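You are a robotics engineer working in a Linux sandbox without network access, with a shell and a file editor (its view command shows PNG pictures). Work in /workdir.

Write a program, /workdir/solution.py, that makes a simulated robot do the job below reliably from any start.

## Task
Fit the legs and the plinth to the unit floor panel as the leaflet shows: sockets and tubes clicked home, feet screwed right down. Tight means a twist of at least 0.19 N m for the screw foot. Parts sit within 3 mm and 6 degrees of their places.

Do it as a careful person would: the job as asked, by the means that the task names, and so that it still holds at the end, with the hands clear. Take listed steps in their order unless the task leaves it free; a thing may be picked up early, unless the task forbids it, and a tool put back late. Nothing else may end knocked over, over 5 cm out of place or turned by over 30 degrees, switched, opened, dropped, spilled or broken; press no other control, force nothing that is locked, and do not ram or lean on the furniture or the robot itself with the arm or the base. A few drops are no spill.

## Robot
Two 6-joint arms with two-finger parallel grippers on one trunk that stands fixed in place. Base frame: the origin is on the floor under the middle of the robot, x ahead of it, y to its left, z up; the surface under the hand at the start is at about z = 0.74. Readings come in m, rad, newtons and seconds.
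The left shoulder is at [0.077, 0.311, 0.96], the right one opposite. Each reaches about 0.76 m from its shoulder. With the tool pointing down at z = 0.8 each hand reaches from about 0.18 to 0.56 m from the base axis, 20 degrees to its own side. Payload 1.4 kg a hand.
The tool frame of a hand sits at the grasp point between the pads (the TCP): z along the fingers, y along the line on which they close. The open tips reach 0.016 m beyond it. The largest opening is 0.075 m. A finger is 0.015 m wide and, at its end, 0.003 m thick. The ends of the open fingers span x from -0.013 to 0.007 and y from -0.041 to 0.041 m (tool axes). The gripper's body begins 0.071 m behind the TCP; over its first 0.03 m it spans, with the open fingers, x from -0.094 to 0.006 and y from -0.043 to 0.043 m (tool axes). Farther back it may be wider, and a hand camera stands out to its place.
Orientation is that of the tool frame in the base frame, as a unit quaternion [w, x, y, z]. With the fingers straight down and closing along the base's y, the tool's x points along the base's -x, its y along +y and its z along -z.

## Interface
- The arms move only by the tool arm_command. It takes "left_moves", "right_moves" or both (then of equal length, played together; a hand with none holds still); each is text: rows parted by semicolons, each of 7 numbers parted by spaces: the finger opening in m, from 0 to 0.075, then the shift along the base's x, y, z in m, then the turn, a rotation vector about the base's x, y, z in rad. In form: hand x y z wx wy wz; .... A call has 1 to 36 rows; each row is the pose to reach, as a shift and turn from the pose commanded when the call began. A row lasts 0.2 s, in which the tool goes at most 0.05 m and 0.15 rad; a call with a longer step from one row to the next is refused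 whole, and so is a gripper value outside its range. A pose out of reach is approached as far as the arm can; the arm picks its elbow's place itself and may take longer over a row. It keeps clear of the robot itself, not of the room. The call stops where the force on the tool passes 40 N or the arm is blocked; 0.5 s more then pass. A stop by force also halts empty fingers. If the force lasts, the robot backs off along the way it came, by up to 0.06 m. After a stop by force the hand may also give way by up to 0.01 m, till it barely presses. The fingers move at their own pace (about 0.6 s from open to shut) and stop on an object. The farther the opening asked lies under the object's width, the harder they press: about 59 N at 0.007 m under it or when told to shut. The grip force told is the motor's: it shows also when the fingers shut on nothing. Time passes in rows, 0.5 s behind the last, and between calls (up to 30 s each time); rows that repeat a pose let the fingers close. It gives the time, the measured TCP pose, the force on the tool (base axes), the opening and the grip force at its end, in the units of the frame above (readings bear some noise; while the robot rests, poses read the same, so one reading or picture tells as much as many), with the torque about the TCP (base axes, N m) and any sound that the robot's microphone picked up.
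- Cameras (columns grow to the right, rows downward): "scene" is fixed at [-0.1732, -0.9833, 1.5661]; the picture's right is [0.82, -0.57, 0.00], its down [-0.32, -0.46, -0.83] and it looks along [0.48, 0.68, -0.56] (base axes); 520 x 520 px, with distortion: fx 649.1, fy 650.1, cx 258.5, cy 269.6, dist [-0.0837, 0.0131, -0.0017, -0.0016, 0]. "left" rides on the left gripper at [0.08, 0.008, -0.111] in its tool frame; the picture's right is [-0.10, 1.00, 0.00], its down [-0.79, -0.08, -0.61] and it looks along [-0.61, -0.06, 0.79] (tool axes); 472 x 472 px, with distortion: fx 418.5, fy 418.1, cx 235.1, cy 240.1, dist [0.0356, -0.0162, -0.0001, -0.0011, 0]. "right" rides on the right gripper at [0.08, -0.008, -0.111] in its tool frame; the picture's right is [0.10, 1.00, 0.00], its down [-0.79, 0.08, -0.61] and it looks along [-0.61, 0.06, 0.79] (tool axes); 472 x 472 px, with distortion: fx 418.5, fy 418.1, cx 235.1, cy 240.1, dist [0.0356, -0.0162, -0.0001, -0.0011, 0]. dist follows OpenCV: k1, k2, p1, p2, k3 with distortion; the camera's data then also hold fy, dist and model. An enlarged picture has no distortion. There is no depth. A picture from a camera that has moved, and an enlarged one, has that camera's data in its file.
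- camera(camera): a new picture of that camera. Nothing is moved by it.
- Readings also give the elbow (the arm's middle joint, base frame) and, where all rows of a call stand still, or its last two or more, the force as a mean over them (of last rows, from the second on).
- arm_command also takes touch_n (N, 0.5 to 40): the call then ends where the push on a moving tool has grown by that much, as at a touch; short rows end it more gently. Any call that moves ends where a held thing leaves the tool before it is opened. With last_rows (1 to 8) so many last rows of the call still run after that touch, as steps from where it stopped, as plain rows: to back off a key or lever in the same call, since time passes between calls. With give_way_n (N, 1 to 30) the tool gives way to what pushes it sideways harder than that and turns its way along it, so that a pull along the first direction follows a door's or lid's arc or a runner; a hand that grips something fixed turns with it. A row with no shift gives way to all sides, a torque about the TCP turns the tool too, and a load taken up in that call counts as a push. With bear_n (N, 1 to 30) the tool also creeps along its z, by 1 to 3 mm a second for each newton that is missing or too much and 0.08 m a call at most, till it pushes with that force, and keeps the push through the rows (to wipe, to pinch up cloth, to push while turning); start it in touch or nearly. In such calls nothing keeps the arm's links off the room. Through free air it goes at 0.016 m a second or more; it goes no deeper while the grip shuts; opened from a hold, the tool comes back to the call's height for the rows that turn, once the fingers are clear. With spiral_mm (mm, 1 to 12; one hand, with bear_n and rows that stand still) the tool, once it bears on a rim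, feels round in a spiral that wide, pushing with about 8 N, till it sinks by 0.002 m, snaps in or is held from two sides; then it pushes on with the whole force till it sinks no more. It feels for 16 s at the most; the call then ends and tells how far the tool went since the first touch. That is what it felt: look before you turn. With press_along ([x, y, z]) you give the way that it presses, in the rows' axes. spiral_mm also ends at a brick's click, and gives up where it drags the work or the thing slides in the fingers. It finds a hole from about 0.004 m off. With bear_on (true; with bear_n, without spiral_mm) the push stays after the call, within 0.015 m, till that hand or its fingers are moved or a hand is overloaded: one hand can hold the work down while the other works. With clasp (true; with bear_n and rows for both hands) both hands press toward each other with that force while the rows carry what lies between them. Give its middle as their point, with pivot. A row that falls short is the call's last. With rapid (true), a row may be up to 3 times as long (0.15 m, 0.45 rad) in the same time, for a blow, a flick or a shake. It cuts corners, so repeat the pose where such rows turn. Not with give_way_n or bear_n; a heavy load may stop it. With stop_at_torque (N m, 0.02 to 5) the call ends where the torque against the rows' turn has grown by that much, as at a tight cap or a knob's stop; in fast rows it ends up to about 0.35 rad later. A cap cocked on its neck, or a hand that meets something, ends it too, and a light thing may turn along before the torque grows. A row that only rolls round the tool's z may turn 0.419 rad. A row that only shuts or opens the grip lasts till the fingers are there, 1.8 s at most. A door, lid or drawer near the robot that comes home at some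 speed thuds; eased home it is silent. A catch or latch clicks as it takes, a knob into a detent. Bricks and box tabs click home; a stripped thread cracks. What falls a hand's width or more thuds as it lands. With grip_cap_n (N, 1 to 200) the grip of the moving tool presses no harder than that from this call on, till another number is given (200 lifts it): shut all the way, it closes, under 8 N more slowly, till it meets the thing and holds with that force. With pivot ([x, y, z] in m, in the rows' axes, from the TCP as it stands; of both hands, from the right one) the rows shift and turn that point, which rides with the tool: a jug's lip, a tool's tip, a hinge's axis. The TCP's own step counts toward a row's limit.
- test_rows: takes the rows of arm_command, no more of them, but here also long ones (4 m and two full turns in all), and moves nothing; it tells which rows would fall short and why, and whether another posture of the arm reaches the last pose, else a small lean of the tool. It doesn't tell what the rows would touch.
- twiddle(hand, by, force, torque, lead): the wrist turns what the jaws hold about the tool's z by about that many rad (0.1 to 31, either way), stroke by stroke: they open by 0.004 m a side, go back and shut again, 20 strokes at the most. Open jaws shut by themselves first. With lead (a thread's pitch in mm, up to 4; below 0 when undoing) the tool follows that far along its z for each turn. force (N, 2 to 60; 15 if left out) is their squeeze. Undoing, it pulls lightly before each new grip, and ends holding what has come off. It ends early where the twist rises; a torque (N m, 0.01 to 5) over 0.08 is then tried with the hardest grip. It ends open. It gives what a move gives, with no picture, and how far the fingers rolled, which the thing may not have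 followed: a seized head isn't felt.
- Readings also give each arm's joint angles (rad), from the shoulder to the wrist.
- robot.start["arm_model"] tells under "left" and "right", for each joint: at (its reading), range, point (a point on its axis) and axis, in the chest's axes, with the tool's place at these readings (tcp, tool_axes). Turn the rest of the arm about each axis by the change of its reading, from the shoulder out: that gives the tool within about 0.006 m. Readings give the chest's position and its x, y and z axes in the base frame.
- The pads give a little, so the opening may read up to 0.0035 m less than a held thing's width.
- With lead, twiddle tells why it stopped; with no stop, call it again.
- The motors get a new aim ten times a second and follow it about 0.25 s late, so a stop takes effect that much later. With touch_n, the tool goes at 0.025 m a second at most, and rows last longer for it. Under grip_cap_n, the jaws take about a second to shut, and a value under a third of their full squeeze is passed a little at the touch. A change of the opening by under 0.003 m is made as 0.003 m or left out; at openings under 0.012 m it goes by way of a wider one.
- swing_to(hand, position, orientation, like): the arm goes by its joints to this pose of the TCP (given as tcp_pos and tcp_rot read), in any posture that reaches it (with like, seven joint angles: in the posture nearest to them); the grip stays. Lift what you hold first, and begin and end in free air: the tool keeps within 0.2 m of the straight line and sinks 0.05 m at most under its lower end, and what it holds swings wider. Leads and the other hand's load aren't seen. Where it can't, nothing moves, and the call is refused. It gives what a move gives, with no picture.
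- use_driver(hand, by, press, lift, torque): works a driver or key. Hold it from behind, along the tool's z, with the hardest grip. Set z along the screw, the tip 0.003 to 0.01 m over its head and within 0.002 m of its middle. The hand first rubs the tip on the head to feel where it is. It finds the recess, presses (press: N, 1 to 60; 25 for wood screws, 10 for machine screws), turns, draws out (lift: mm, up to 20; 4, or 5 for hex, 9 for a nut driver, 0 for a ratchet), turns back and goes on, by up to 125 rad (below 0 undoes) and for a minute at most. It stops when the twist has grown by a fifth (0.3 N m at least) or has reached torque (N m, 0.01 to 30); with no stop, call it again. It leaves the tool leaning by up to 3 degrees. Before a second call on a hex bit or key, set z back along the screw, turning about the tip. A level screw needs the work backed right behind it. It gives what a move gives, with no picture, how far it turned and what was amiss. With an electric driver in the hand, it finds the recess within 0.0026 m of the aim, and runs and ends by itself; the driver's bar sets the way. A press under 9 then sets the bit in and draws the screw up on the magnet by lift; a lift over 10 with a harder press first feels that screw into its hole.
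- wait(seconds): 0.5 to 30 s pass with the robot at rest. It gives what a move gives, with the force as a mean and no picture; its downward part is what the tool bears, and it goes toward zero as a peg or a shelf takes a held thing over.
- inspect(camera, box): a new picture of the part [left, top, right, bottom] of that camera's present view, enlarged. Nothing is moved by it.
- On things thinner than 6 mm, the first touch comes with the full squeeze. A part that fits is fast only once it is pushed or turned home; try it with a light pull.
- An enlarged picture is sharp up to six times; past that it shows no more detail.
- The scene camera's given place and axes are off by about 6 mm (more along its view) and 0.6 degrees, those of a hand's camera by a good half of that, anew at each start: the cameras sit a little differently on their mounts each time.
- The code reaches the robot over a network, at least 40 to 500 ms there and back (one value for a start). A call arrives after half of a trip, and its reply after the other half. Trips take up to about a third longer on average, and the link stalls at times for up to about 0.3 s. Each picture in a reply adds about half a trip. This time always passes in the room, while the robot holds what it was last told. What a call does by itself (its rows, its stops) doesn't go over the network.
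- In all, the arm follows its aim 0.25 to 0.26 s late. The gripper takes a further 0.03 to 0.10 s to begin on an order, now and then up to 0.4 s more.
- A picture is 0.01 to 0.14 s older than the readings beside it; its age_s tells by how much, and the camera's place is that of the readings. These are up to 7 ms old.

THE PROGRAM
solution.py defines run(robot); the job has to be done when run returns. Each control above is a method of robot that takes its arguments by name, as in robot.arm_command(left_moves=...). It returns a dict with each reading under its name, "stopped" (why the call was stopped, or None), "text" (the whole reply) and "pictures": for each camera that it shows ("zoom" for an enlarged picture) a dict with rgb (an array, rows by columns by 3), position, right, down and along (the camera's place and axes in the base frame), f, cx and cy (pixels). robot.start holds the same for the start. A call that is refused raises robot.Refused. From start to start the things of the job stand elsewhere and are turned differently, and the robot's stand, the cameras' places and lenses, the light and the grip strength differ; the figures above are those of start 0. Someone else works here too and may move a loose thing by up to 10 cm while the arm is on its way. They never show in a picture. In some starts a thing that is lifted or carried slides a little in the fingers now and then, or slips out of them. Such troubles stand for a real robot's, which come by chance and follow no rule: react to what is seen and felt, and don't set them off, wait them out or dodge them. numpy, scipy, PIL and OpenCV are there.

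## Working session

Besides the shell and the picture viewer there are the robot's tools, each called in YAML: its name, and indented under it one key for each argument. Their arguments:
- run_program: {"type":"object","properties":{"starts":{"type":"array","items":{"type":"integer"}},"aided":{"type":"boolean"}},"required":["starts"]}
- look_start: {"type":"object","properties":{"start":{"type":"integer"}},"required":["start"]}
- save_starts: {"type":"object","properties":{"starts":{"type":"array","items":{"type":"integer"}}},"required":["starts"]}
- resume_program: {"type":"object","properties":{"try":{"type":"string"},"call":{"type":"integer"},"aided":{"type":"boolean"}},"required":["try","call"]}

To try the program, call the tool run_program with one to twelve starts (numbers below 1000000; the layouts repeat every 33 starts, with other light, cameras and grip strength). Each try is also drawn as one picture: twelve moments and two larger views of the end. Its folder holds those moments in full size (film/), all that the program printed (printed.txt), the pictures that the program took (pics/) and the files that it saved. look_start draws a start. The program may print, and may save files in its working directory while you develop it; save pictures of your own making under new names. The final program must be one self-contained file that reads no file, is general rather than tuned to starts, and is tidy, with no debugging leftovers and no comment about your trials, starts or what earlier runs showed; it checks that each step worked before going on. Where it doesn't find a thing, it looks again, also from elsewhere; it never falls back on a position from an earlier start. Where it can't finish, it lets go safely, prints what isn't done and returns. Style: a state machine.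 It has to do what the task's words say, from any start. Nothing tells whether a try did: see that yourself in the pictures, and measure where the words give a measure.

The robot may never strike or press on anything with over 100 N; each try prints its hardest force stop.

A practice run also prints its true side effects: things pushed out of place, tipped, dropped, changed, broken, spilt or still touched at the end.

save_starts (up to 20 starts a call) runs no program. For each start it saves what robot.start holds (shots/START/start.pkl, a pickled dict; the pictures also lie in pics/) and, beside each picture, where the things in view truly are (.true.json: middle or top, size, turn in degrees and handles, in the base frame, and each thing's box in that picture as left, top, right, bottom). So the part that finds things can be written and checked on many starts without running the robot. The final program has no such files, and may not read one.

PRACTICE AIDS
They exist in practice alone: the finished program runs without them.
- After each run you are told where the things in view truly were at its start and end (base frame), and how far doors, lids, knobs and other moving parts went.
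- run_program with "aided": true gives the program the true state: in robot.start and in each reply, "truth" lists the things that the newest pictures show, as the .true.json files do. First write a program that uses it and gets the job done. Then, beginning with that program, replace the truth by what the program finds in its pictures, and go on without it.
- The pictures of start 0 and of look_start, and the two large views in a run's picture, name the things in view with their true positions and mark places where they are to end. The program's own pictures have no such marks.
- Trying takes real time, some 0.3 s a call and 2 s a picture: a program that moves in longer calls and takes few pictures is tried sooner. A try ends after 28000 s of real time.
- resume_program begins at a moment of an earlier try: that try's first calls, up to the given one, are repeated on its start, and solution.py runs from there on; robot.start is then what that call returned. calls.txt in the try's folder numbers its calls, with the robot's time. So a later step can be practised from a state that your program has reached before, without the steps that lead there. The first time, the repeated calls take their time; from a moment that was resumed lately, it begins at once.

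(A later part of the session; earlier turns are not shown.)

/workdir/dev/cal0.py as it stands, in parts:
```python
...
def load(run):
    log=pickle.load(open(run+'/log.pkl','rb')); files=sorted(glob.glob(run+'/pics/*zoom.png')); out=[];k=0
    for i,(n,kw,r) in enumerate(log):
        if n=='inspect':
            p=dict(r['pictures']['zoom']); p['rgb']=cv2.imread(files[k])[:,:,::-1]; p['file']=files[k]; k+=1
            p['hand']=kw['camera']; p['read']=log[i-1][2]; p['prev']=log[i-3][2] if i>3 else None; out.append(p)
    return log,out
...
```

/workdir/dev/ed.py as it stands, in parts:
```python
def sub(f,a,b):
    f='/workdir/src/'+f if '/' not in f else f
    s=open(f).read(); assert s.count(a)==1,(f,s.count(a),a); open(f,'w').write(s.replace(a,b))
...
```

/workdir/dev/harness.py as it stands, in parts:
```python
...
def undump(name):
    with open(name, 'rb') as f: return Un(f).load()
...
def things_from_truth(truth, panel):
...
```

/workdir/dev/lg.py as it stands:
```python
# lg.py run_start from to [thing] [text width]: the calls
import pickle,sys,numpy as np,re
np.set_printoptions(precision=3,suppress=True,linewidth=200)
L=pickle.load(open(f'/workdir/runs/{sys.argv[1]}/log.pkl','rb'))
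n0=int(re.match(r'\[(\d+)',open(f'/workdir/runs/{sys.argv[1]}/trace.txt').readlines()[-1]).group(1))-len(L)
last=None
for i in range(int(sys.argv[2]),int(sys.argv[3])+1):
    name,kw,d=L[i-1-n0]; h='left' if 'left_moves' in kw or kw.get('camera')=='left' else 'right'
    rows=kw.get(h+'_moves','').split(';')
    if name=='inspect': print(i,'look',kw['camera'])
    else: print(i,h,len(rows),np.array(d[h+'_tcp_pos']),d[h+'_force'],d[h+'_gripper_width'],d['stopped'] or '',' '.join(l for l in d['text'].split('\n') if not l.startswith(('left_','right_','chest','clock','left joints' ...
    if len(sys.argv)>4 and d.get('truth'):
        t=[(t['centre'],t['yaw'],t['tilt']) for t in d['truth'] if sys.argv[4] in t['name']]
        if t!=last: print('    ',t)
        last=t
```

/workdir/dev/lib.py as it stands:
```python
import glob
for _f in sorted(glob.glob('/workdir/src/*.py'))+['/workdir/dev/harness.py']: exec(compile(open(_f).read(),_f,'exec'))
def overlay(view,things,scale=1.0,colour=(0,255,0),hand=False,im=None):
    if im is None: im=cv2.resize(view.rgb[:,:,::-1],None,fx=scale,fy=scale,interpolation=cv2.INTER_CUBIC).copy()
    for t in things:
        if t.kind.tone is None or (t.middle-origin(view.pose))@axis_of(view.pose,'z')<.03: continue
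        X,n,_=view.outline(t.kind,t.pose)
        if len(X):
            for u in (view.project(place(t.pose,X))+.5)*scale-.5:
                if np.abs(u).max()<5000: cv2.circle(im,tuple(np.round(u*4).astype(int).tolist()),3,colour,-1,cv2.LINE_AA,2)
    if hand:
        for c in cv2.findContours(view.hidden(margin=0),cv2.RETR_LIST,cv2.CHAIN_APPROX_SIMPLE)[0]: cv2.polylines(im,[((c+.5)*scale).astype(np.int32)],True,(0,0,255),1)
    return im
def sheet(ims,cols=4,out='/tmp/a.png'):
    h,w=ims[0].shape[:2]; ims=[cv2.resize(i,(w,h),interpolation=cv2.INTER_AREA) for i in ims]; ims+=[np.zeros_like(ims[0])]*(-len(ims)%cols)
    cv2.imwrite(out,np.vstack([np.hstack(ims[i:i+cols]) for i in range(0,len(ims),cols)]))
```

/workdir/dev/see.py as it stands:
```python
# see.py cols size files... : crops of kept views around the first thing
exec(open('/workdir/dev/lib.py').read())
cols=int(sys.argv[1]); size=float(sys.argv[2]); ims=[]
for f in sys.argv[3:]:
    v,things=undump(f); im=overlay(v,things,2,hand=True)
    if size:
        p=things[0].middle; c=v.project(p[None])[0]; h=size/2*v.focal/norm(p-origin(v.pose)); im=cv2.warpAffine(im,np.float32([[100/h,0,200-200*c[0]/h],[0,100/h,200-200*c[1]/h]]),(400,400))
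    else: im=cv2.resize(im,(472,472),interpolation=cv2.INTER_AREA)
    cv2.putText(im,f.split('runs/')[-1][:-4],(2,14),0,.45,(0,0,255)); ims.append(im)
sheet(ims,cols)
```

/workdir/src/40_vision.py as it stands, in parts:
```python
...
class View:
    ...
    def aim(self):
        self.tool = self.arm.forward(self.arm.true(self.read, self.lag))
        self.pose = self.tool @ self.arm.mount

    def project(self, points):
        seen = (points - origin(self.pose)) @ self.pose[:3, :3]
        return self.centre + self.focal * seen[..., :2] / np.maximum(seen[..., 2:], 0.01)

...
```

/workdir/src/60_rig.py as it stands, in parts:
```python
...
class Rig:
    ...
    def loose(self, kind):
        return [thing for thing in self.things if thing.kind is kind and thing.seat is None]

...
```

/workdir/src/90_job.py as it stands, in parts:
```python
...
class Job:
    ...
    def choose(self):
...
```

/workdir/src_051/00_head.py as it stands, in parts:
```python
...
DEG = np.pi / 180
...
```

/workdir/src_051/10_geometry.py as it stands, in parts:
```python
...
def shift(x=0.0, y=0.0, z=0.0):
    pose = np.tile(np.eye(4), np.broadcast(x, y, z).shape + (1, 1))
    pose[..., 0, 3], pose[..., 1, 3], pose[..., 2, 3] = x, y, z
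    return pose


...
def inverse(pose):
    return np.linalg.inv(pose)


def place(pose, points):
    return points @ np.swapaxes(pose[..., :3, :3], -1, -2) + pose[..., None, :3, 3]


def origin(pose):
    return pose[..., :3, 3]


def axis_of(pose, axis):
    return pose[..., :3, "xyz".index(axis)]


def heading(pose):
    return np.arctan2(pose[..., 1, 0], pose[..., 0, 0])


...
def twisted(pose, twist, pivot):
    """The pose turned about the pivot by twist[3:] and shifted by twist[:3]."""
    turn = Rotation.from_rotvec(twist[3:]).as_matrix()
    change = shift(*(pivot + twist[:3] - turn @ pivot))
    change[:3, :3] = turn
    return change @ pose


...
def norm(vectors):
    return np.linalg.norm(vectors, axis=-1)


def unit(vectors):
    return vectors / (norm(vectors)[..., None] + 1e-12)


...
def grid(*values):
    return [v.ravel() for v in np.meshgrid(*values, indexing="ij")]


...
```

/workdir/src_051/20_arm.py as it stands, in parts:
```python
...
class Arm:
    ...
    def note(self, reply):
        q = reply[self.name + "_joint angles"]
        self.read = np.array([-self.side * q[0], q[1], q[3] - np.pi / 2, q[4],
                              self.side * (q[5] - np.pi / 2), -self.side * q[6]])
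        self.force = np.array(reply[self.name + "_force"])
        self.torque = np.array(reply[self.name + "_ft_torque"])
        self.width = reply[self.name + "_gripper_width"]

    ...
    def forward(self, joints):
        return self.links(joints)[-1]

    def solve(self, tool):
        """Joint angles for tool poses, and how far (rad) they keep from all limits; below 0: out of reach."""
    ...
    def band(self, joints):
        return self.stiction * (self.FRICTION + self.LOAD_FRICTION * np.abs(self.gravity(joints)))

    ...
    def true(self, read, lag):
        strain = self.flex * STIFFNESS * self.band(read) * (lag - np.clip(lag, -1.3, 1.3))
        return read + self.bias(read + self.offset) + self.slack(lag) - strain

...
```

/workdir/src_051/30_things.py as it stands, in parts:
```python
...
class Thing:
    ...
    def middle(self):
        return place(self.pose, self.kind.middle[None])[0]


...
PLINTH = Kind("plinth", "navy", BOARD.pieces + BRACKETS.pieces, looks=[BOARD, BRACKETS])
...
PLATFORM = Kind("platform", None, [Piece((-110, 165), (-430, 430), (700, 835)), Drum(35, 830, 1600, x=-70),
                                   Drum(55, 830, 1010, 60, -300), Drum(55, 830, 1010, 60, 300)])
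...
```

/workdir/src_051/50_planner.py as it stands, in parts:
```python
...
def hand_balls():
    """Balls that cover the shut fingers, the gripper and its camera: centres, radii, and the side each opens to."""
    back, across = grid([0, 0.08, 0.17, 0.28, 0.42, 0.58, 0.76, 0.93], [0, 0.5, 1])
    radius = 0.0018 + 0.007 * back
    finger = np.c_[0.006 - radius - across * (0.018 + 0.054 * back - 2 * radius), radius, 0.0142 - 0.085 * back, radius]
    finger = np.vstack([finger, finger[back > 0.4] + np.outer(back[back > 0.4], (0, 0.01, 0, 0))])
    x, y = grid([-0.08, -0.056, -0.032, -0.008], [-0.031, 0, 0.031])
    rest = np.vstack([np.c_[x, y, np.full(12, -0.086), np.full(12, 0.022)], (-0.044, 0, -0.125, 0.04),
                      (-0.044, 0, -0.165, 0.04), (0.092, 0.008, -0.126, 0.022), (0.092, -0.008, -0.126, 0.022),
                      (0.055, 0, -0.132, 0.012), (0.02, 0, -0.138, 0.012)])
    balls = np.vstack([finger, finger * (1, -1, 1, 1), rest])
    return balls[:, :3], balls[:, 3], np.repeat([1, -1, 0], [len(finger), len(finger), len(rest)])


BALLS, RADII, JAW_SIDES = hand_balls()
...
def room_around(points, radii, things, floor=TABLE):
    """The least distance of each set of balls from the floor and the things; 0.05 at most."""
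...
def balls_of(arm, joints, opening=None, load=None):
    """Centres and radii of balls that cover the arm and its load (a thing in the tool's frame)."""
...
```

```bash
cd /workdir; cat > dev/aim.py <<'P'
# aim.py run ckcall arm from to: joint aims and readings
exec(open('/workdir/dev/lib.py').read())
run,ck,name,a,b=sys.argv[1:6]
job,n0=undump(glob.glob(f'runs/{run}/ck_{int(ck):04d}_*.pkl')[0]); arm=[x for x in job.rig.arms if x.name==name][0]
L=pickle.load(open(f'runs/{run}/log.pkl','rb')); T=arm.forward(arm.aim); print('stiction',arm.stiction.round(2),'droop',(arm.droop/DEG).round(2))
last=arm.read
for i in range(n0,int(b)):
    n,kw,r=L[i]
    if name+'_moves' not in kw: continue
    rows=np.array([[float(x) for x in row.split()] for row in kw[name+'_moves'].split(';')])
    T=twisted(T,rows[-1,1:],origin(T)); arm.note(r)
    if r.get('stopped'): T=arm.forward(arm.read)
    q=arm.solve(T)[0]
    if i+1>=int(a): print(i+1,len(rows),'q',(arm.read[1:4]/DEG).round(1),'moved',((arm.read-last)[1:4]/DEG).round(1),'aim-read',((q-arm.read)[1:4]/DEG).round(2),'band',(arm.band(arm.read)[1:4]/DEG).round(2),'z',r[name+'_tcp_pos'][2])
    last=arm.read
P
python3 dev/aim.py 051_start64 1218 right 1219 1236;  python3 dev/aim.py 046_start85 743 right 745 752
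```

```text
stiction [0.9  1.01 0.96 0.99 0.89 1.  ] droop [ 0.02 -0.09 -0.04 -0.24  0.06  0.05]
1219 30 q [ 72.2 -27.1 -10.5] moved [ 66.8 -46.3 -61.3] aim-read [ 2.18 -1.6  -1.24] band [1.95 0.92 1.11] z 0.8007
1221 6 q [ 81.7 -42.1  -6.6] moved [  9.5 -15.    3.9] aim-read [ 2.14 -2.08  1.33] band [2.02 0.94 1.13] z 0.7823
1222 3 q [ 81.5 -42.1  -6.5] moved [-0.2  0.   0.1] aim-read [-1.26 -2.5   1.61] band [2.02 0.95 1.13] z 0.7841
1223 3 q [ 81.1 -42.2  -6. ] moved [-0.4 -0.1  0.5] aim-read [-1.65 -2.39  1.32] band [2.02 0.95 1.13] z 0.7874
1224 6 q [ 87.8 -53.6  -1.5] moved [  6.7 -11.4   4.5] aim-read [ 2.92 -3.55  1.72] band [2.05 0.96 1.13] z 0.7758
1225 3 q [ 88.7 -54.7  -0.8] moved [ 0.9 -1.1  0.7] aim-read [ 2.62 -2.47  1.31] band [2.05 0.96 1.13] z 0.7717
1226 4 q [ 85.7 -53.1  -3.7] moved [-3.   1.6 -2.9] aim-read [ 0.69 -4.08  1.58] band [2.06 0.97 1.15] z 0.8019
1227 4 q [ 88.9 -54.8  -1.1] moved [ 3.2 -1.7  2.6] aim-read [ 1.77 -2.35  1.52] band [2.05 0.96 1.13] z 0.7702
1228 2 q [ 82.9 -44.1  -5.4] moved [-6.  10.7 -4.3] aim-read [-2.87  2.29 -1.86] band [2.02 0.95 1.12] z 0.7783
1229 3 q [ 81.  -43.1  -6.2] moved [-1.9  1.  -0.8] aim-read [-2.06  1.18 -1.4 ] band [2.02 0.95 1.13] z 0.7945
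1230 4 q [ 81.7 -42.   -6.7] moved [ 0.7  1.1 -0.5] aim-read [ 2.01  0.55 -0.89] band [2.02 0.94 1.12] z 0.7818
1231 4 q [ 81.9 -43.2  -5.6] moved [ 0.2 -1.2  1.1] aim-read [-1.86 -0.82  0.66] band [2.02 0.95 1.12] z 0.7849
1232 6 q [ 88.7 -55.2  -0.8] moved [  6.8 -12.    4.8] aim-read [ 1.87 -1.02  0.62] band [2.05 0.96 1.13] z 0.7751
1233 3 q [ 88.2 -54.5  -1. ] moved [-0.5  0.7 -0.2] aim-read [-1.93  0.38 -1.47] band [2.05 0.96 1.13] z 0.7763
1234 3 q [ 88.2 -55.6  -1.1] moved [ 0.  -1.1 -0.1] aim-read [-0.09 -0.61 -1.5 ] band [2.06 0.96 1.13] z 0.7835
1235 3 q [ 88.1 -52.1  -3.5] moved [-0.1  3.5 -2.4] aim-read [ 2.44 -1.99  0.88] band [2.04 0.95 1.13] z 0.7673
1236 2 q [ 81.3 -40.5  -7.6] moved [-6.8 11.6 -4.1] aim-read [-1.73  1.04 -1.84] band [2.01 0.94 1.12] z 0.7777
stiction [1.21 1.06 1.03 0.97 1.   1.2 ] droop [-0.03 -0.28  0.13 -0.29  0.06 -0.15]
746 6 q [ 82.1 -41.6 -13.2] moved [ 11.8 -20.    7.3] aim-read [ 2.12 -1.66  1.  ] band [2.12 1.02 1.16] z 0.7802
747 3 q [ 82.  -41.6 -13.2] moved [-0.1  0.   0. ] aim-read [-0.01 -2.01  1.2 ] band [2.12 1.03 1.16] z 0.7818
748 5 q [ 90.7 -58.5  -5.4] moved [  8.7 -16.9   7.8] aim-read [ 1.92 -1.29  0.96] band [2.17 1.05 1.16] z 0.776
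749 4 q [ 90.3 -58.1  -5.6] moved [-0.4  0.4 -0.2] aim-read [-2.24  0.89 -1.45] band [2.17 1.05 1.16] z 0.7783
750 1 q [ 90.3 -58.1  -5.9] moved [ 0.   0.  -0.3] aim-read [-2.24  0.89 -1.17] band [2.17 1.05 1.16] z 0.7798
751 3 q [ 85.7 -54.3  -5.2] moved [-4.6  3.8  0.7] aim-read [-2.58  1.43  0.85] band [2.17 1.05 1.16] z 0.8041
752 6 q [ 72.  -29.4 -15.6] moved [-13.7  24.9 -10.4] aim-read [-2.41  0.88 -1.56] band [2.07 1.02 1.16] z 0.8182
```

```bash
cd /workdir; cat dev/rp.py; python3 dev/rp.py 051_start54 653 660 all | cut -c1-200; python3 dev/lg.py 051_start54 652 660 foot 170;  python3 dev/rp.py 051_start57 792 796 all | cut -c1-200; python3 dev/rp.py 051_start44 688 692 all | cut -c1-200
```

```text
# rp.py run_start from to [kind]: least clearance of the commanded paths to fitted things
exec(open('/workdir/dev/lib.py').read())
run,a,b=sys.argv[1],int(sys.argv[2]),int(sys.argv[3]); kn=sys.argv[4] if len(sys.argv)>4 else 'clip'
cks=[f for f in sorted(glob.glob(f'/workdir/runs/{run}/ck_*.pkl')) if int(f.split('ck_')[1][:4])<=a]
job=undump(cks[-1])[0]; rig=job.rig; L=pickle.load(open(f'/workdir/runs/{run}/log.pkl','rb'))
for i in range(a,b+1):
    n,kw,d=L[i-1]
    for arm in rig.arms:
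        if arm.name+'_moves' in kw:
            prev=[x[2] for x in L[:i-1] if arm.name+'_joint angles' in x[2]][-1]; arm.note(prev); T0=arm.forward(arm.read)
            rows=np.array([[float(v) for v in r.split()] for r in kw[arm.name+'_moves'].split(';')])
            T=np.array([T0]+[twisted(T0,r[1:],origin(T0)) for r in rows]); T=np.vstack([glide(u,v,0.004) for u,v in zip(T[:-1],T[1:])])
            q=arm.solve(T)[0]; q=q+arm.bias(q); out=[]
            for t in rig.things:
                if kn in t.kind.name or kn=='all':
                    c=room_around(*balls_of(arm,q,max(rows[0,0],d[arm.name+'_gripper_width'])),[t],0)
                    if c.min()<0.03: out.append(f'{t.kind.name}{t.seat[1] if t.seat else ""} {c.min()*1e3:.0f}@{c.argmin()/len(c):.2f}')
            print(i,arm.name[0],len(rows),np.round(d[arm.name+'_tcp_pos'],3),d[arm.name+'_gripper_width'],*out)
653 l 6 [0.611 0.21  0.796] 0.075 plinth 18@0.83 foot 2@0.83
654 l 3 [0.612 0.213 0.796] 0.075 plinth 21@0.29 foot 10@0.00
655 l 3 [0.614 0.213 0.798] 0.075 plinth 22@0.25 foot 11@0.25
656 l 5 [0.621 0.214 0.79 ] 0.075 plinth 7@0.73 foot 8@0.36
657 l 3 [0.622 0.211 0.789] 0.0748 plinth 11@0.40 foot 6@0.40
658 l 3 [0.621 0.211 0.787] 0.0748 plinth 16@0.00 foot 9@0.25
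659 l 3 [0.62  0.211 0.787] 0.075 plinth 16@0.00 foot 10@0.33
660 l 3 [0.622 0.211 0.811] 0.075 plinth 8@0.36 foot 9@0.04
652 look left
     [([0.466, 0.098, 0.867], 99.0, 0), ([0.656, -0.221, 0.76], 56.0, 0), ([0.618, 0.211, 0.76], 11.0, 0), ([0.482, -0.112, 0.867], -9.0, 0)]
653 left 6 [0.611 0.21  0.796] [-0.2, 1.1, 2.1] 0.075  
654 left 3 [0.612 0.213 0.796] [-11.7, 1.3, 0.8] 0.075  
655 left 3 [0.614 0.213 0.798] [-12.9, 0.5, 0.2] 0.075  
656 left 5 [0.621 0.214 0.79 ] [-0.2, 0.0, 5.8] 0.075  
657 left 3 [0.622 0.211 0.789] [1.9, 2.3, 7.8] 0.0748  
658 left 3 [0.621 0.211 0.787] [2.1, 2.0, 7.6] 0.0748  
659 left 3 [0.62  0.211 0.787] [-1.5, 1.6, 5.2] 0.075  
660 left 3 [0.622 0.211 0.811] [-0.8, -0.2, -2.9] 0.075  
792 l 5 [0.588 0.201 0.783] 0.0748 plinth 12@0.62 foot 6@0.62 tube0 19@0.62 foot0 9@0.50
793 l 3 [0.588 0.2   0.783] 0.0748 plinth 17@0.00 foot 5@0.25 tube0 22@0.25 foot0 10@0.25
794 l 3 [0.588 0.2   0.782] 0.0748 plinth 16@0.00 foot 8@0.00 tube0 22@0.00 foot0 12@0.00
795 l 3 [0.59  0.202 0.782] 0.0748 plinth 15@0.33 foot 10@0.33 tube0 25@0.00 foot0 14@0.00
796 l 3 [0.587 0.202 0.801] 0.0748 plinth 17@0.00 foot 9@0.12 tube0 23@0.00 foot0 12@0.18
688 r 5 [ 0.602 -0.36   0.782] 0.0747 holder 21@0.73 plinth 1@0.73 foot 8@0.36
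689 r 3 [ 0.606 -0.36   0.78 ] 0.0747 plinth 8@0.25 foot 8@0.00
690 r 3 [ 0.604 -0.36   0.778] 0.0747 plinth 11@0.25 foot 9@0.25
691 r 3 [ 0.604 -0.36   0.778] 0.0747 plinth 10@0.00 foot 9@0.00
692 r 3 [ 0.606 -0.366  0.8  ] 0.0747 plinth 4@0.57 foot 9@0.00
```

```bash
cd /workdir; python3 dev/see.py 3 0 runs/051_start54/v_0652_relocate.pkl runs/051_start57/v_0790_relocate.pkl runs/051_start44/v_0686_relocate.pkl; grep -A8 "673 1324s" runs/051_start54/trace.txt | cut -c1-130
```

```text
[673 1324s] SETBACK take something is in the left hand's way 
[680 1341s]   find_panel 2 [ 0.3  0.7  0.   0.   0.  12.3] [np.float64(0.95), np.float64(0.87)]
[710 1396s]   former [('foot', np.float64(0.57))]
[710 1396s] survey 14 0 missing [('foot', 1)]
[710 1396s] MOVE foot 2 left [0.62 0.2  0.76] 1 tilt 16 final 1.6000
[712 1403s]   relocate foot [ 0. -2.  1.  4.  2. -0.] 90 0.9800
[717 1411s]   reach [-0.8 -0.7 -3.   1.   3.4  0.4]
[718 1412s]   shut 0.0530 [-1.  -0.6 -4.1  0.8  6.1  3.3] [-10.4  -0.1   0.7]
[721 1415s]   in hand [-0.3 -0.6 -0.5  3.5  1.2  1.7] 80 0.9900
```

View /tmp/a.png

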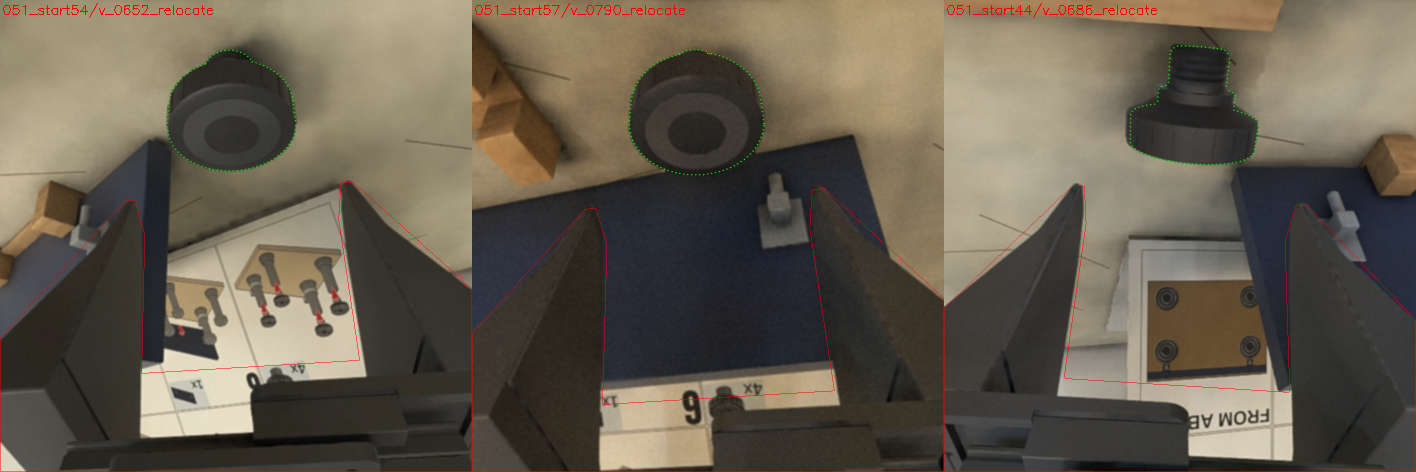

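```bash
cd /workdir; cat > /tmp/t.py <<'P'
exec(open('dev/lib.py').read())
print([(p.centre,p.half) for p in PLINTH.pieces[:1]])
for run,ck,calls,name in (('051_start54',649,(657,659,666),'left'),('051_start57',787,(794,795,804,811),'left'),('051_start44',684,(690,691,697),'right')):
    job,n0=undump(glob.glob(f'runs/{run}/ck_{int(ck):04d}_*.pkl')[0]); rig=job.rig; arm=[x for x in rig.arms if x.name==name][0]
    L=pickle.load(open(f'runs/{run}/log.pkl','rb'))
    tr={}
    for n,kw,r in L[:calls[0]]:
        for t in r.get('truth') or []: tr[t['name']]=t
    tp=[t for t in things_from_truth(list(tr.values()),rig.panel.pose) if t.kind is PLINTH][0]; mine=rig.loose(PLINTH)[0]
    print(run,'mine',mine.middle.round(3),round(heading(mine.pose)/DEG),'true',tp.middle.round(3),round(heading(tp.pose)/DEG),tr['short navy plinth']['centre'])
    for c in calls:
        arm.note(L[c-1][2]); T=arm.forward(arm.true(arm.read,np.zeros(6)))
        for y in (0,0.016):
            pts=place(inverse(T)@tp.pose,np.column_stack(grid(np.linspace(-0.15,0.15,301),[y],[0.12])))
            k=np.abs(pts[:,1])<0.06
            print('  ',c,y,(pts[k][[0,k.sum()//2,-1]]*1e3).round(0).tolist() if k.any() else (pts[np.argmin(np.abs(pts[:,1]))]*1e3).round(0))
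P
python3 /tmp/t.py
```

```text
[(array([0.   , 0.008, 0.06 ]), array([0.15 , 0.008, 0.06 ]))]
051_start54 mine [ 0.66  -0.006  0.803] -79 true [ 0.665 -0.007  0.806] -79 [0.661, 0.005, 0.806]
   657 0 [[-82.0, -52.0, -54.0], [-85.0, -56.0, -52.0], [-88.0, -60.0, -50.0]]
   657 0.016 [[-93.0, -41.0, -49.0], [-100.0, -51.0, -44.0], [-107.0, -60.0, -40.0]]
   659 0 [[-84.0, -51.0, -56.0], [-88.0, -56.0, -54.0], [-90.0, -59.0, -52.0]]
   659 0.016 [[-95.0, -40.0, -50.0], [-102.0, -50.0, -46.0], [-109.0, -59.0, -41.0]]
   666 0 [[-84.0, -51.0, -56.0], [-87.0, -55.0, -54.0], [-91.0, -60.0, -52.0]]
   666 0.016 [[-95.0, -40.0, -50.0], [-102.0, -50.0, -46.0], [-109.0, -60.0, -41.0]]
051_start57 mine [0.653 0.117 0.796] -90 true [0.654 0.115 0.801] -91 [0.655, 0.123, 0.801]
   794 0 [[-87.0, 59.0, -60.0], [-96.0, 0.0, -54.0], [-104.0, -59.0, -47.0]]
   794 0.016 [[-102.0, 60.0, -54.0], [-111.0, -0.0, -48.0], [-119.0, -59.0, -41.0]]
   795 0 [[-86.0, 60.0, -62.0], [-94.0, -1.0, -55.0], [-102.0, -60.0, -49.0]]
   795 0.016 [[-102.0, 59.0, -56.0], [-109.0, 0.0, -49.0], [-117.0, -59.0, -43.0]]
   804 0 [[-87.0, 59.0, -61.0], [-95.0, 0.0, -54.0], [-103.0, -59.0, -48.0]]
   804 0.016 [[-102.0, 60.0, -55.0], [-110.0, -0.0, -48.0], [-119.0, -59.0, -42.0]]
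   811 0 [[-85.0, 59.0, -62.0], [-94.0, -1.0, -56.0], [-102.0, -60.0, -50.0]]
   811 0.016 [[-100.0, 59.0, -56.0], [-109.0, -0.0, -50.0], [-117.0, -59.0, -44.0]]
051_start44 mine [ 0.645 -0.17   0.806] -89 true [ 0.651 -0.17   0.806] -88 [0.649, -0.17, 0.806]
   690 0 [[-77.0, 60.0, -44.0], [-77.0, 50.0, -44.0], [-77.0, 40.0, -45.0]]
   690 0.016 [[-92.0, 60.0, -38.0], [-92.0, 49.0, -38.0], [-92.0, 39.0, -39.0]]
   691 0 [[-77.0, 60.0, -44.0], [-77.0, 50.0, -44.0], [-77.0, 40.0, -45.0]]
   691 0.016 [[-92.0, 60.0, -38.0], [-92.0, 49.0, -38.0], [-92.0, 39.0, -39.0]]
   697 0 [[-78.0, 59.0, -44.0], [-78.0, 49.0, -44.0], [-78.0, 39.0, -45.0]]
   697 0.016 [[-93.0, 59.0, -38.0], [-93.0, 48.0, -39.0], [-92.0, 38.0, -39.0]]
```

```bash
cd /workdir; cat > /tmp/t.py <<'P'
exec(open('dev/lib.py').read())
C=[]
for run in ('051_start54','051_start57','051_start44','051_start63'):
    L=pickle.load(open(f'runs/{run}/log.pkl','rb')); job=undump(sorted(glob.glob(f'runs/{run}/ck_*choose.pkl'))[0])[0]
    for f in sorted(glob.glob(f'runs/{run}/v_*side0.pkl'))[::2]:
        v,_=undump(f); c=int(f.split('v_')[1][:4]); arm=[a for a in job.rig.arms if a.name!=v.arm.name][0]
        arm.note([x[2] for x in L[:c] if arm.name+'_joint angles' in x[2]][-1]); T=arm.forward(arm.true(arm.read,np.zeros(6)))
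        p=place(T,np.array([(-0.094,0,-0.07),(0,0,-0.07),(0,0,0)])); u=v.project(p)
        side=abs(unit(p[0]-origin(v.pose))@axis_of(T,'y'))
        if u.min()>5 and u.max()<v.rgb.shape[0]: C.append((side,f,v,T,arm.width))
C.sort(key=lambda c:-c[0]); ims=[]
for side,f,v,T,w in C[:4]:
    im=cv2.resize(np.clip(v.rgb[:,:,::-1]*1.6,0,255).astype(np.uint8),None,fx=2,fy=2,interpolation=cv2.INTER_CUBIC)
    B=place(T,BALLS+np.outer(JAW_SIDES,(0,w/2,0)))
    m=np.zeros(im.shape[:2],np.uint8)
    for b,r in zip(B,RADII):
        cv2.circle(m,tuple((v.project(b[None])[0]*2).astype(int).tolist()),int(2*r*v.focal/((b-origin(v.pose))@axis_of(v.pose,'z'))),255,-1)
    cv2.polylines(im,cv2.findContours(m,cv2.RETR_EXTERNAL,cv2.CHAIN_APPROX_SIMPLE)[0],True,(0,255,0),1)
    for s in (1,-1):
        cv2.polylines(im,[(v.project(place(T,np.array([(-0.013,s*w/2,0.016),(-0.077,s*w/2,-0.045),(-0.09,s*w/2,-0.057)])))*2).astype(np.int32)],False,(0,0,255),1)
    c=v.project(place(T,np.array([(-0.04,0,-0.05)])))[0]*2; h=0.11*2*v.focal/norm(origin(T)-origin(v.pose))
    ims.append(cv2.warpAffine(im,np.float32([[225/h,0,225-225*c[0]/h],[0,225/h,225-225*c[1]/h]]),(450,450))); print(f,round(side,2))
sheet(ims,2)
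P
python3 /tmp/t.py
```

```text
runs/051_start54/v_0362_side0.pkl 1.0
runs/051_start57/v_0397_side0.pkl 1.0
runs/051_start57/v_0196_side0.pkl 1.0
runs/051_start57/v_0274_side0.pkl 1.0
```

View /tmp/a.png

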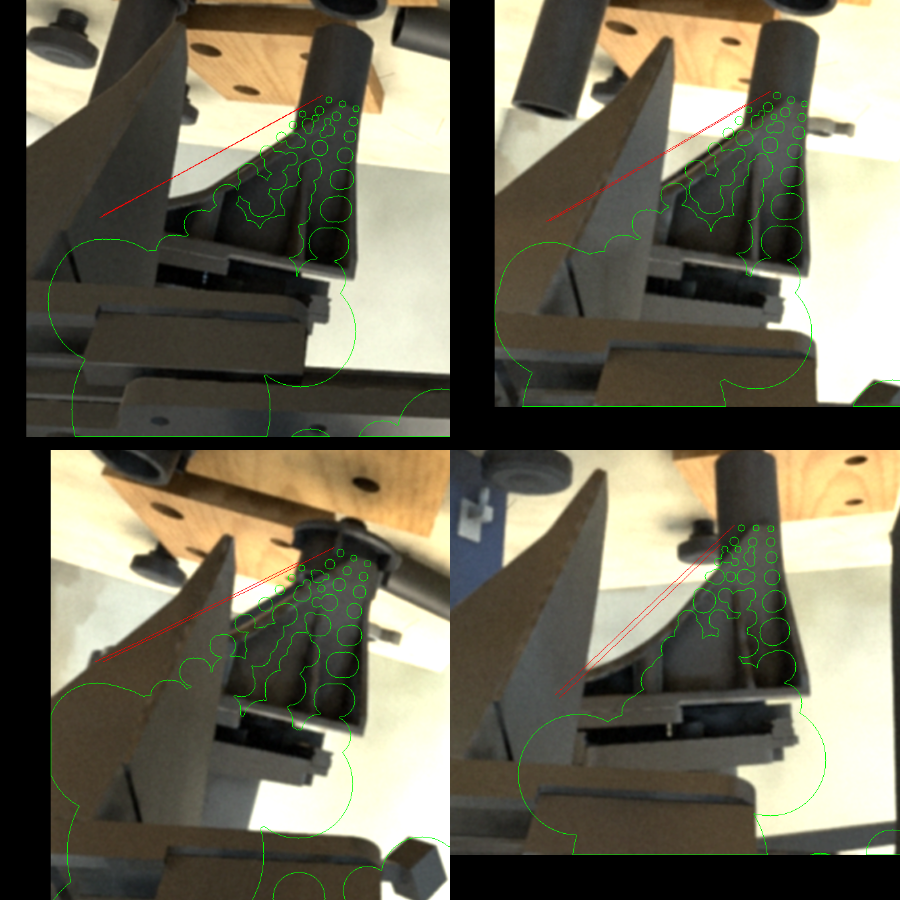

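```bash
cd /workdir; W=165 dev/s.sh 051_start57 400 580 "TRUE|sight|press|panel|hover|former" | head -60; sed -n '/^def room_around/,/^def viewpoints/p' src/50_planner.py; grep -nE "^(PLATFORM|BODY|TRUNK|UNSEEN|ROOM)" -A2 src/30_things.py
```

```text
[403 848s]   ! arm_command None | heard: snap
[408 854s] MOVE tube 3 right [0.22 0.18 0.76] 90 tilt 40 ('rest', array([ 0.25, -0.28,  0.74]), 0) 3.3000
[411 883s]   relocate tube [-1.  1.  0.  1.  2.  4.] 18 0.7500
[411 883s]   ends [0.22 0.18 0.76] 4.5000
[413 886s]   ! arm_command None | right hand out of reach, approached as far as the arm can: row 2 (row 2: the arm would meet the robot's body; short by 0.008 m and 
[414 887s]   ! arm_command None | right hand out of reach, approached as far as the arm can: row 1 (row 1: the arm would meet the robot's body; short by 0.032 m and 
[415 888s]   ! arm_command None | right hand out of reach, approached as far as the arm can: row 1 (row 1: the arm would meet the robot's body; short by 0.032 m and 
[416 889s]   ! arm_command None | right hand out of reach, approached as far as the arm can: row 1 (row 1: the arm would meet the robot's body; short by 0.032 m and 
[416 889s]   reach [-0.3 -1.1 12.2 -4.9  4.1  3.3]
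[422 897s]   ! arm_command None | right hand out of reach, approached as far as the arm can: row 2 (row 2: the arm would meet the robot's body; short by 0.011 m and 
[425 901s]   reach [ -7.9 -13.3  -1.5 -56.9  31.    0.5]
[431 909s]   ! arm_command None | right hand out of reach, approached as far as the arm can: row 3 (row 3: the arm would meet the robot's body; short by 0.009 m and 
[432 910s]   ! arm_command None | right hand out of reach, approached as far as the arm can: row 1 (row 1: the arm would meet the robot's body; short by 0.026 m and 
[433 911s]   ! arm_command None | right hand out of reach, approached as far as the arm can: row 1 (row 1: the arm would meet the robot's body; short by 0.026 m and 
[434 912s]   ! arm_command None | right hand out of reach, approached as far as the arm can: row 1 (row 1: the arm would meet the robot's body; short by 0.026 m and 
[434 912s]   reach [ 0.1 -2.6  9.5 -8.6 -1.5  0.1]
[435 913s] SETBACK take something is in the right hand's way 
[471 992s]   ends [0.22 0.17 0.76] -5.5000
[471 992s] survey 14 0 missing [('tube', 91)]
[471 992s] MOVE tube 3 right [0.22 0.17 0.76] 91 tilt 41 ('rest', array([ 0.25, -0.28,  0.74]), 0) 6.1000
[474 1024s]   relocate tube [   6.    6.   -0.   -2.   -2. -106.] 11 0.4200
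[474 1024s] SETBACK take the tube is not where it was 
[510 1104s]   ends [0.22 0.17 0.76] -4.7000
[510 1104s] survey 14 0 missing [('tube', 91)]
[510 1104s] MOVE tube 3 right [0.22 0.17 0.76] 91 tilt 21 ('rest', array([ 0.62, -0.29,  0.76]), 90) 5.0000
[513 1135s]   relocate tube [   4.    8.   -0.   -3.   -3. -101.] 29 0.4900
[513 1135s]   ends [0.22 0.17 0.76] 4.7000
[513 1135s] MOVE tube 3 left [0.22 0.17 0.76] 90 tilt 28 ('rest', array([ 0.25, -0.27,  0.74]), 0) 5.7000
[516 1177s]   relocate tube [ -4. -11.  -1.  20. -40.  79.] 139 0.9400
[516 1177s]   ends [0.22 0.17 0.76] 4.7000
[516 1177s] MOVE tube 3 left [0.22 0.17 0.76] 89 tilt 12 ('rest', array([0.2 , 0.31, 0.76]), 90) 3.6000
[518 1196s]   relocate tube [ 0. -1.  0. -1.  8.  5.] 87 0.7100
[518 1196s]   ends [0.22 0.17 0.76] 4.7000
[523 1205s]   reach [ -0.2  -4.6   0.3 -14.2  -0.4 -15.6]
[529 1213s]   reach [ -0.7  -1.2   0.4  -2.9  -2.6 -10.4]
[530 1214s]   shut 0.0310 [-1.5  4.8 -0.5  9.1  2.9  8.4] [ 1.4 -1.7 -0.2]
[533 1218s]   in hand [-3.5  1.3 -0.3  8.1 16.1 19.7] 74 0.9500
[535 1221s]   in hand [-0.1  0.   0.1 -0.7 -0.7  0.5] 76 1.0000
[537 1225s]   down [-1.7 -0.4 -1.9 -0.3  7.8  0.6] [-1.   1.3  5.7]
[540 1230s] MOVE tube 3 left [0.25 0.31 0.76] 90 tilt 30 ('rest', array([ 0.25, -0.27,  0.74]), 0) 1.7000
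[542 1237s]   relocate tube [-1.  4.  0. -9.  3. -6.] 135 0.9500
[542 1237s]   ends [0.25 0.31 0.76] 4.7000
[544 1241s]   reach [ 1.2 -0.1  0.2 -2.  -9.1 -3.5]
[545 1242s]   shut 0.0308 [ 1.2  0.5  0.2 -3.1 -9.1 -2.5] [-1.1 -0.5  2.4]
[548 1245s]   in hand [ -0.7  -0.1  -2.1  -1.6 -16.5   3.7] 76 0.8800
[550 1253s]   in hand [ 0.1 -0.3  0.1 -5.3 -2.6  0.8] 66 0.7800
[552 1257s]   down [  2.4  -3.4   4.6 -24.9  -7.1   3.4] [-2.9  6.6  4. ]
[555 1262s] MOVE tube 3 right [ 0.26 -0.28  0.79] 0 tilt 0 final 0.1000
[558 1273s]   relocate tube [  4.   1.   0. -14.   3.   0.] 108 1.0000
[558 1273s]   ends [ 0.26 -0.28  0.79] 10.0000
[560 1277s]   reach [ 0.3  0.3 -0.1 -1.6  3.4  1.7]
[561 1278s]   shut 0.0304 [ 0.8 -0.3 -0.2 -1.5  1.5  1. ] [1.9 1.  3.8]
[564 1281s]   in hand [ 0.4  0.5  0.3  3.7 -3.8  0.8] 72 0.9900
[564 1281s]   fitting tilt 0
[567 1291s]   in hand [ 0.1  0.1 -0.2  2.7  2.   0.7] 29 0.9700
[571 1296s]   peck aim [0. 0.] at [-2.1 -2.9] sunk 0.4000 [1.6 1.7 8.6]
[572 1298s]   slide aim [3.  4.1] at [-2.5 -2.5] sunk -0.2000 [-4.7 -7.   4.8]
[573 1300s]   slide aim [6.5 7.6] at [-2.8 -3.3] sunk 0.2000 [-5.2 -6.7  6. ]
[576 1303s]   in hand [0.  0.  0.1 2.1 2.7 0.6] 30 0.9400
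[580 1308s]   peck aim [0. 0.] at [0.7 0.5] sunk 7.0000 [-0.9  0.3  1.7]
def room_around(points, radii, things, floor=TABLE):
    """The least distance of each set of balls from the floor and the things; 0.05 at most."""
    least = np.minimum((points[..., 2] - radii).min(-1) - floor, 0.05)
    for thing in things:
        near = norm(points - thing.middle) - radii < thing.kind.radius + least[..., None]
        if near.any():
            local = place(inverse(thing.pose), points[near])
            gaps = np.full(near.shape, np.inf)
            gaps[near] = np.min([piece.distance(local) for piece in thing.kind.pieces], 0)
            least = np.minimum(least, (gaps - radii).min(-1))
    return least


def balls_of(arm, joints, opening=None, load=None):
    """Centres and radii of balls that cover the arm and its load (a thing in the tool's frame)."""
    links = arm.links(joints)
    opening = np.asarray(arm.span if opening is None else opening)
    points = [place(links[-1], BALLS + opening[..., None, None] * np.outer(JAW_SIDES, (0, 0.5, 0))), arm_balls(links)]
    if load:
        points.append(place(links[-1] @ load.pose, load.kind.skin))
    points = np.concatenate(points, -2)
    return points, np.pad(np.append(RADII, [0.05] * 5), (0, points.shape[-2] - len(RADII) - 5))


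def body_room(arm, joints, opening):
    """How far the arm's readings keep from the zone around the robot's body into which it won't be sent."""
    points, radii = balls_of(arm, joints - arm.bias(joints), opening)
    return room_around(points, radii + 0.021, [Thing(PLATFORM, shift())], 0)


def clearance(arm, joints, things, opening=None, load=None):
    return np.minimum(room_around(*balls_of(arm, joints, opening, load), things), body_room(arm, joints, opening))


def arm_as_thing(arm, joints=None):
    """The arm and its load, with room to spare."""
    links = arm.links(arm.joints if joints is None else joints)
    hand = [(-0.02, 0, -0.04), (-0.04, 0, -0.13), (0.07, 0, -0.12)] + ([arm.load.middle] if arm.load else [])
    centres = np.vstack([place(links[-1], np.array(hand)), arm_balls(links)]) * 1000
    radii = [65] * 3 + [45] * (len(hand) - 3) + [65] * 5
    return Thing(Kind("arm", None, [Drum(r, z - r, z + r, x, y) for (x, y, z), r in zip(centres, radii)]), shift())


def hand_as_thing(arm):
    """The hand as another camera sees it."""
    gap = 500 * arm.span
    fingers = [Piece((-11 - 55 * back, 7), (side * gap, side * (gap + 4 + 24 * back)), (16 - 87 * back, 34 - 87 * back))
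               for back in (0.2, 0.4, 0.6, 0.8, 1.0) for side in (1, -1)]
    body = [Piece((-94, 8), (-48, 48), (-104, -69)), Drum(42, -220, -100, x=-44), Piece((0, 114), (-28, 28), (-148, -104))]
    return Thing(Kind("hand", None, fingers + body), arm.tool)


def joint_line(arm, corners, step=0.04):
    """Joint angles along straight pieces between the corners, without the first."""
    path = []
    for start, end in zip(corners[:-1], corners[1:]):
        tools = arm.forward(np.linspace(start, end, 6))
        steps = between(tools[:-1], tools[1:])
        count = int(5 * max(norm(steps[:, :3]).max(), 0.33 * norm(steps[:, 3:]).max()) / step) + 1
        path.append(np.linspace(start, end, count + 1)[1:])
    return np.vstack(path)


def route(arm, goal, things, detours=0, margin=0.018):
    """A path of joint angles to the goal that keeps clear of the things, or None. So many detours are drawn by lot."""
    start = arm.joints
    ends = clearance(arm, np.array([start, goal]), things, load=arm.load)
    places = origin(arm.forward(np.array([start, goal])))

    def is_clear(corners):
        path = joint_line(arm, corners, 0.012)
        away = norm(origin(arm.forward(path))[:, None] - places)
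        needed = np.minimum(margin, (ends - 0.002 + 0.15 * away).min(1))
        return np.all(clearance(arm, path, things, load=arm.load) > needed)

    def raised(joints, by):
        """The hand that much higher, drawn in and tilted as far as it takes."""
        tool, outward = arm.forward(joints), spin("z", joints[0])
        for inward, tilt in sorted(itertools.product((0, 0.03, 0.07, 0.14), np.arange(0, 0.9, 0.15)),
                                   key=lambda pair: pair[0] + pair[1] / 4):
            twist = np.r_[by * UP - inward * axis_of(outward, "x"), -tilt * axis_of(outward, "y")]
            found, room = arm.solve(twisted(tool, twist, origin(tool)))
            if room > 0.05:
                return found
        return joints

    if is_clear([start, goal]):
        return joint_line(arm, [start, goal])
    rises = (0, 0.04, 0.08, 0.13, 0.19, 0.26)
    tops = [[raised(end, by) if by else end for by in rises] for end in (start, goal)]
    for i, j in sorted(itertools.product(range(len(rises)), repeat=2), key=sum)[1:]:
        if is_clear([start, tops[0][i], tops[1][j], goal]):
            return joint_line(arm, [start, tops[0][i], tops[1][j], goal])
    for _ in range(detours):
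        i, j = CHANCE.integers(0, 4, 2)
        via = np.clip((tops[0][4] + tops[1][4]) / 2 + CHANCE.normal(0, 0.35, 6), 0.7 * LOWEST, 0.9 * HIGHEST)
        if is_clear([start, tops[0][i], via, tops[1][j], goal]):
            return joint_line(arm, [start, tops[0][i], via, tops[1][j], goal])
    return None


def viewpoints(arm, points, distances, things, count=1500, pixel=(0.0, -0.15), margin=0.03):
82:PLATFORM = Kind("platform", None, [Piece((-110, 165), (-430, 430), (700, 835)), Drum(35, 830, 1600, x=-70),
83-                                   Drum(55, 830, 1010, 60, -300), Drum(55, 830, 1010, 60, 300)])
84:UNSEEN = Kind("unseen things", None, [Piece((150, 1100), (-800, 800), (700, 885)), Piece((640, 1100), (-800, 800), (700, 1100))])
85:UNSEEN_WALL = Kind("unseen wall", None, [Piece((-400, 1100), (590, 800), (700, 1600))])
86:ROOM = Kind("walls and leaflet", None, [Piece((-900, 700), (745, 900), (0, 900)), Piece((520, 700), (-900, 900), (0, 900)),
87-                                        Piece((295, 520), (-230, 230), (0, 80)), Piece((335, 520), (-230, 230), (0, 330))])
```

```bash
cd /workdir; python3 - <<'P'
exec(open('dev/ed.py').read())
sub('50_planner.py','''    finger = np.vstack([finger, finger[back > 0.4] + np.outer(back[back > 0.4], (0, 0.01, 0, 0))])
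''','''    flare = [(x, 0.008, z, 0.008) for x, z in ((-0.047, -0.038), (-0.058, -0.045), (-0.071, -0.051), (-0.084, -0.062))]
    finger = np.vstack([finger, finger[back > 0.4] + np.outer(back[back > 0.4], (0, 0.01, 0, 0)), flare])
''')
P
python3 dev/rp.py 051_start61 559 627 all | awk '{s=""; for(i=1;i<=NF;i++) if($i ~ /1$/ && $i ~ /^[a-z]/) s=s" "$i" "$(i+1); if(s!="") print $1,$2,s}' | head -20
python3 - <<'P'
import pickle
L=pickle.load(open('/workdir/runs/051_start61/log.pkl','rb'))
for i in (520,559,561,563,565,568,627,653):
    for j in range(i-1,i+3):
        tr=L[j][2].get('truth')
        if tr:
            print(j+1,[(t['name'][-6:],t['centre'][1],t['yaw']) for t in tr if t['centre'][0]>0.43 and t['centre'][0]<0.5 and -0.25<t['centre'][1]<0.02 or 'panel' in t['name']]); break
P
cat > /tmp/t.py <<'P'
exec(open('dev/lib.py').read())
job=undump('runs/051_start57/ck_0408_choose.pkl')[0]; arm=job.rig.arms[0]; L=pickle.load(open('runs/051_start57/log.pkl','rb'))
for c in (412,413,416,421,422,425,431,434):
    arm.note(L[c-1][2]); p,r=balls_of(arm,arm.read,arm.width)
    g=np.array([room_around(a[None],b,[Thing(PLATFORM,shift())],0) for a,b in zip(p,r)]); k=g.argmin()
    print(c,L[c-1][2]['right_tcp_pos'],round(g.min()*1e3),BALLS[k] if k<len(BALLS) else k-len(BALLS),p[k].round(3))
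P
python3 /tmp/t.py
```

```text
520 [(' panel', -0.106, -96.0), ('h clip', -0.008, -96.0), ('h clip', -0.212, -74.0), ('socket', -0.007, -56.0), ('g tube', -0.216, 114.0), ('socket', -0.216, -115.0), ('g tube', -0.007, -147.0)]
559 [(' panel', -0.107, -96.0), ('h clip', -0.008, -90.0), ('h clip', -0.213, -75.0), ('socket', -0.008, -56.0), ('g tube', -0.216, 113.0), ('socket', -0.216, -115.0), ('g tube', -0.008, -147.0), ('w foot', -0.008, -132.0)]
561 [(' panel', -0.107, -96.0), ('h clip', -0.008, -90.0), ('h clip', -0.213, -75.0), ('socket', -0.008, -56.0), ('g tube', -0.216, 113.0), ('socket', -0.216, -115.0), ('g tube', -0.008, -147.0), ('w foot', -0.008, -132.0)]
563 [(' panel', -0.107, -96.0), ('h clip', -0.008, -90.0), ('h clip', -0.213, -75.0), ('socket', -0.008, -56.0), ('g tube', -0.216, 113.0), ('socket', -0.216, -115.0), ('g tube', -0.008, -147.0), ('w foot', -0.008, -132.0)]
565 [(' panel', -0.107, -96.0), ('h clip', -0.008, -90.0), ('h clip', -0.213, -75.0), ('socket', -0.008, -56.0), ('g tube', -0.216, 113.0), ('socket', -0.216, -115.0), ('g tube', -0.008, -147.0), ('w foot', -0.008, -132.0)]
568 [(' panel', -0.107, -96.0), ('h clip', -0.008, -90.0), ('h clip', -0.213, -75.0), ('socket', -0.008, -56.0), ('g tube', -0.216, 113.0), ('socket', -0.216, -115.0), ('g tube', -0.008, -147.0), ('w foot', -0.008, -132.0)]
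627 [(' panel', -0.1, -101.0), ('h clip', -0.007, -94.0), ('h clip', -0.218, -120.0), ('socket', -0.006, -61.0), ('g tube', -0.212, 109.0), ('socket', -0.212, -119.0), ('g tube', -0.005, -151.0), ('w foot', -0.005, -137.0)]
653 [(' panel', -0.101, -100.0), ('h clip', -0.008, -94.0), ('h clip', -0.219, -119.0), ('socket', -0.007, -61.0), ('w foot', -0.214, 54.0), ('g tube', -0.213, 109.0), ('socket', -0.213, -119.0), ('g tube', -0.007, -151.0), ('w foot', -0.007, -137.0)]
412 [0.2225, 0.18, 0.784] 22 [-0.047  0.008 -0.038] [0.194 0.155 0.843]
413 [0.2227, 0.1804, 0.7784] 21 [-0.047  0.008 -0.038] [0.194 0.156 0.837]
416 [0.2228, 0.1805, 0.7784] 21 [-0.047  0.008 -0.038] [0.194 0.156 0.837]
421 [0.2236, 0.1778, 0.7842] 23 [-0.047  0.008 -0.038] [0.195 0.153 0.843]
422 [0.2179, 0.1689, 0.7663] 16 [-0.058  0.008 -0.045] [0.188 0.149 0.839]
425 [0.216, 0.1702, 0.7644] 13 [-0.058  0.008 -0.045] [0.186 0.15  0.837]
431 [0.2227, 0.1793, 0.7762] 21 [-0.058  0.008 -0.045] [0.191 0.156 0.847]
434 [0.2229, 0.1797, 0.7761] 21 [-0.058  0.008 -0.045] [0.191 0.156 0.847]
```

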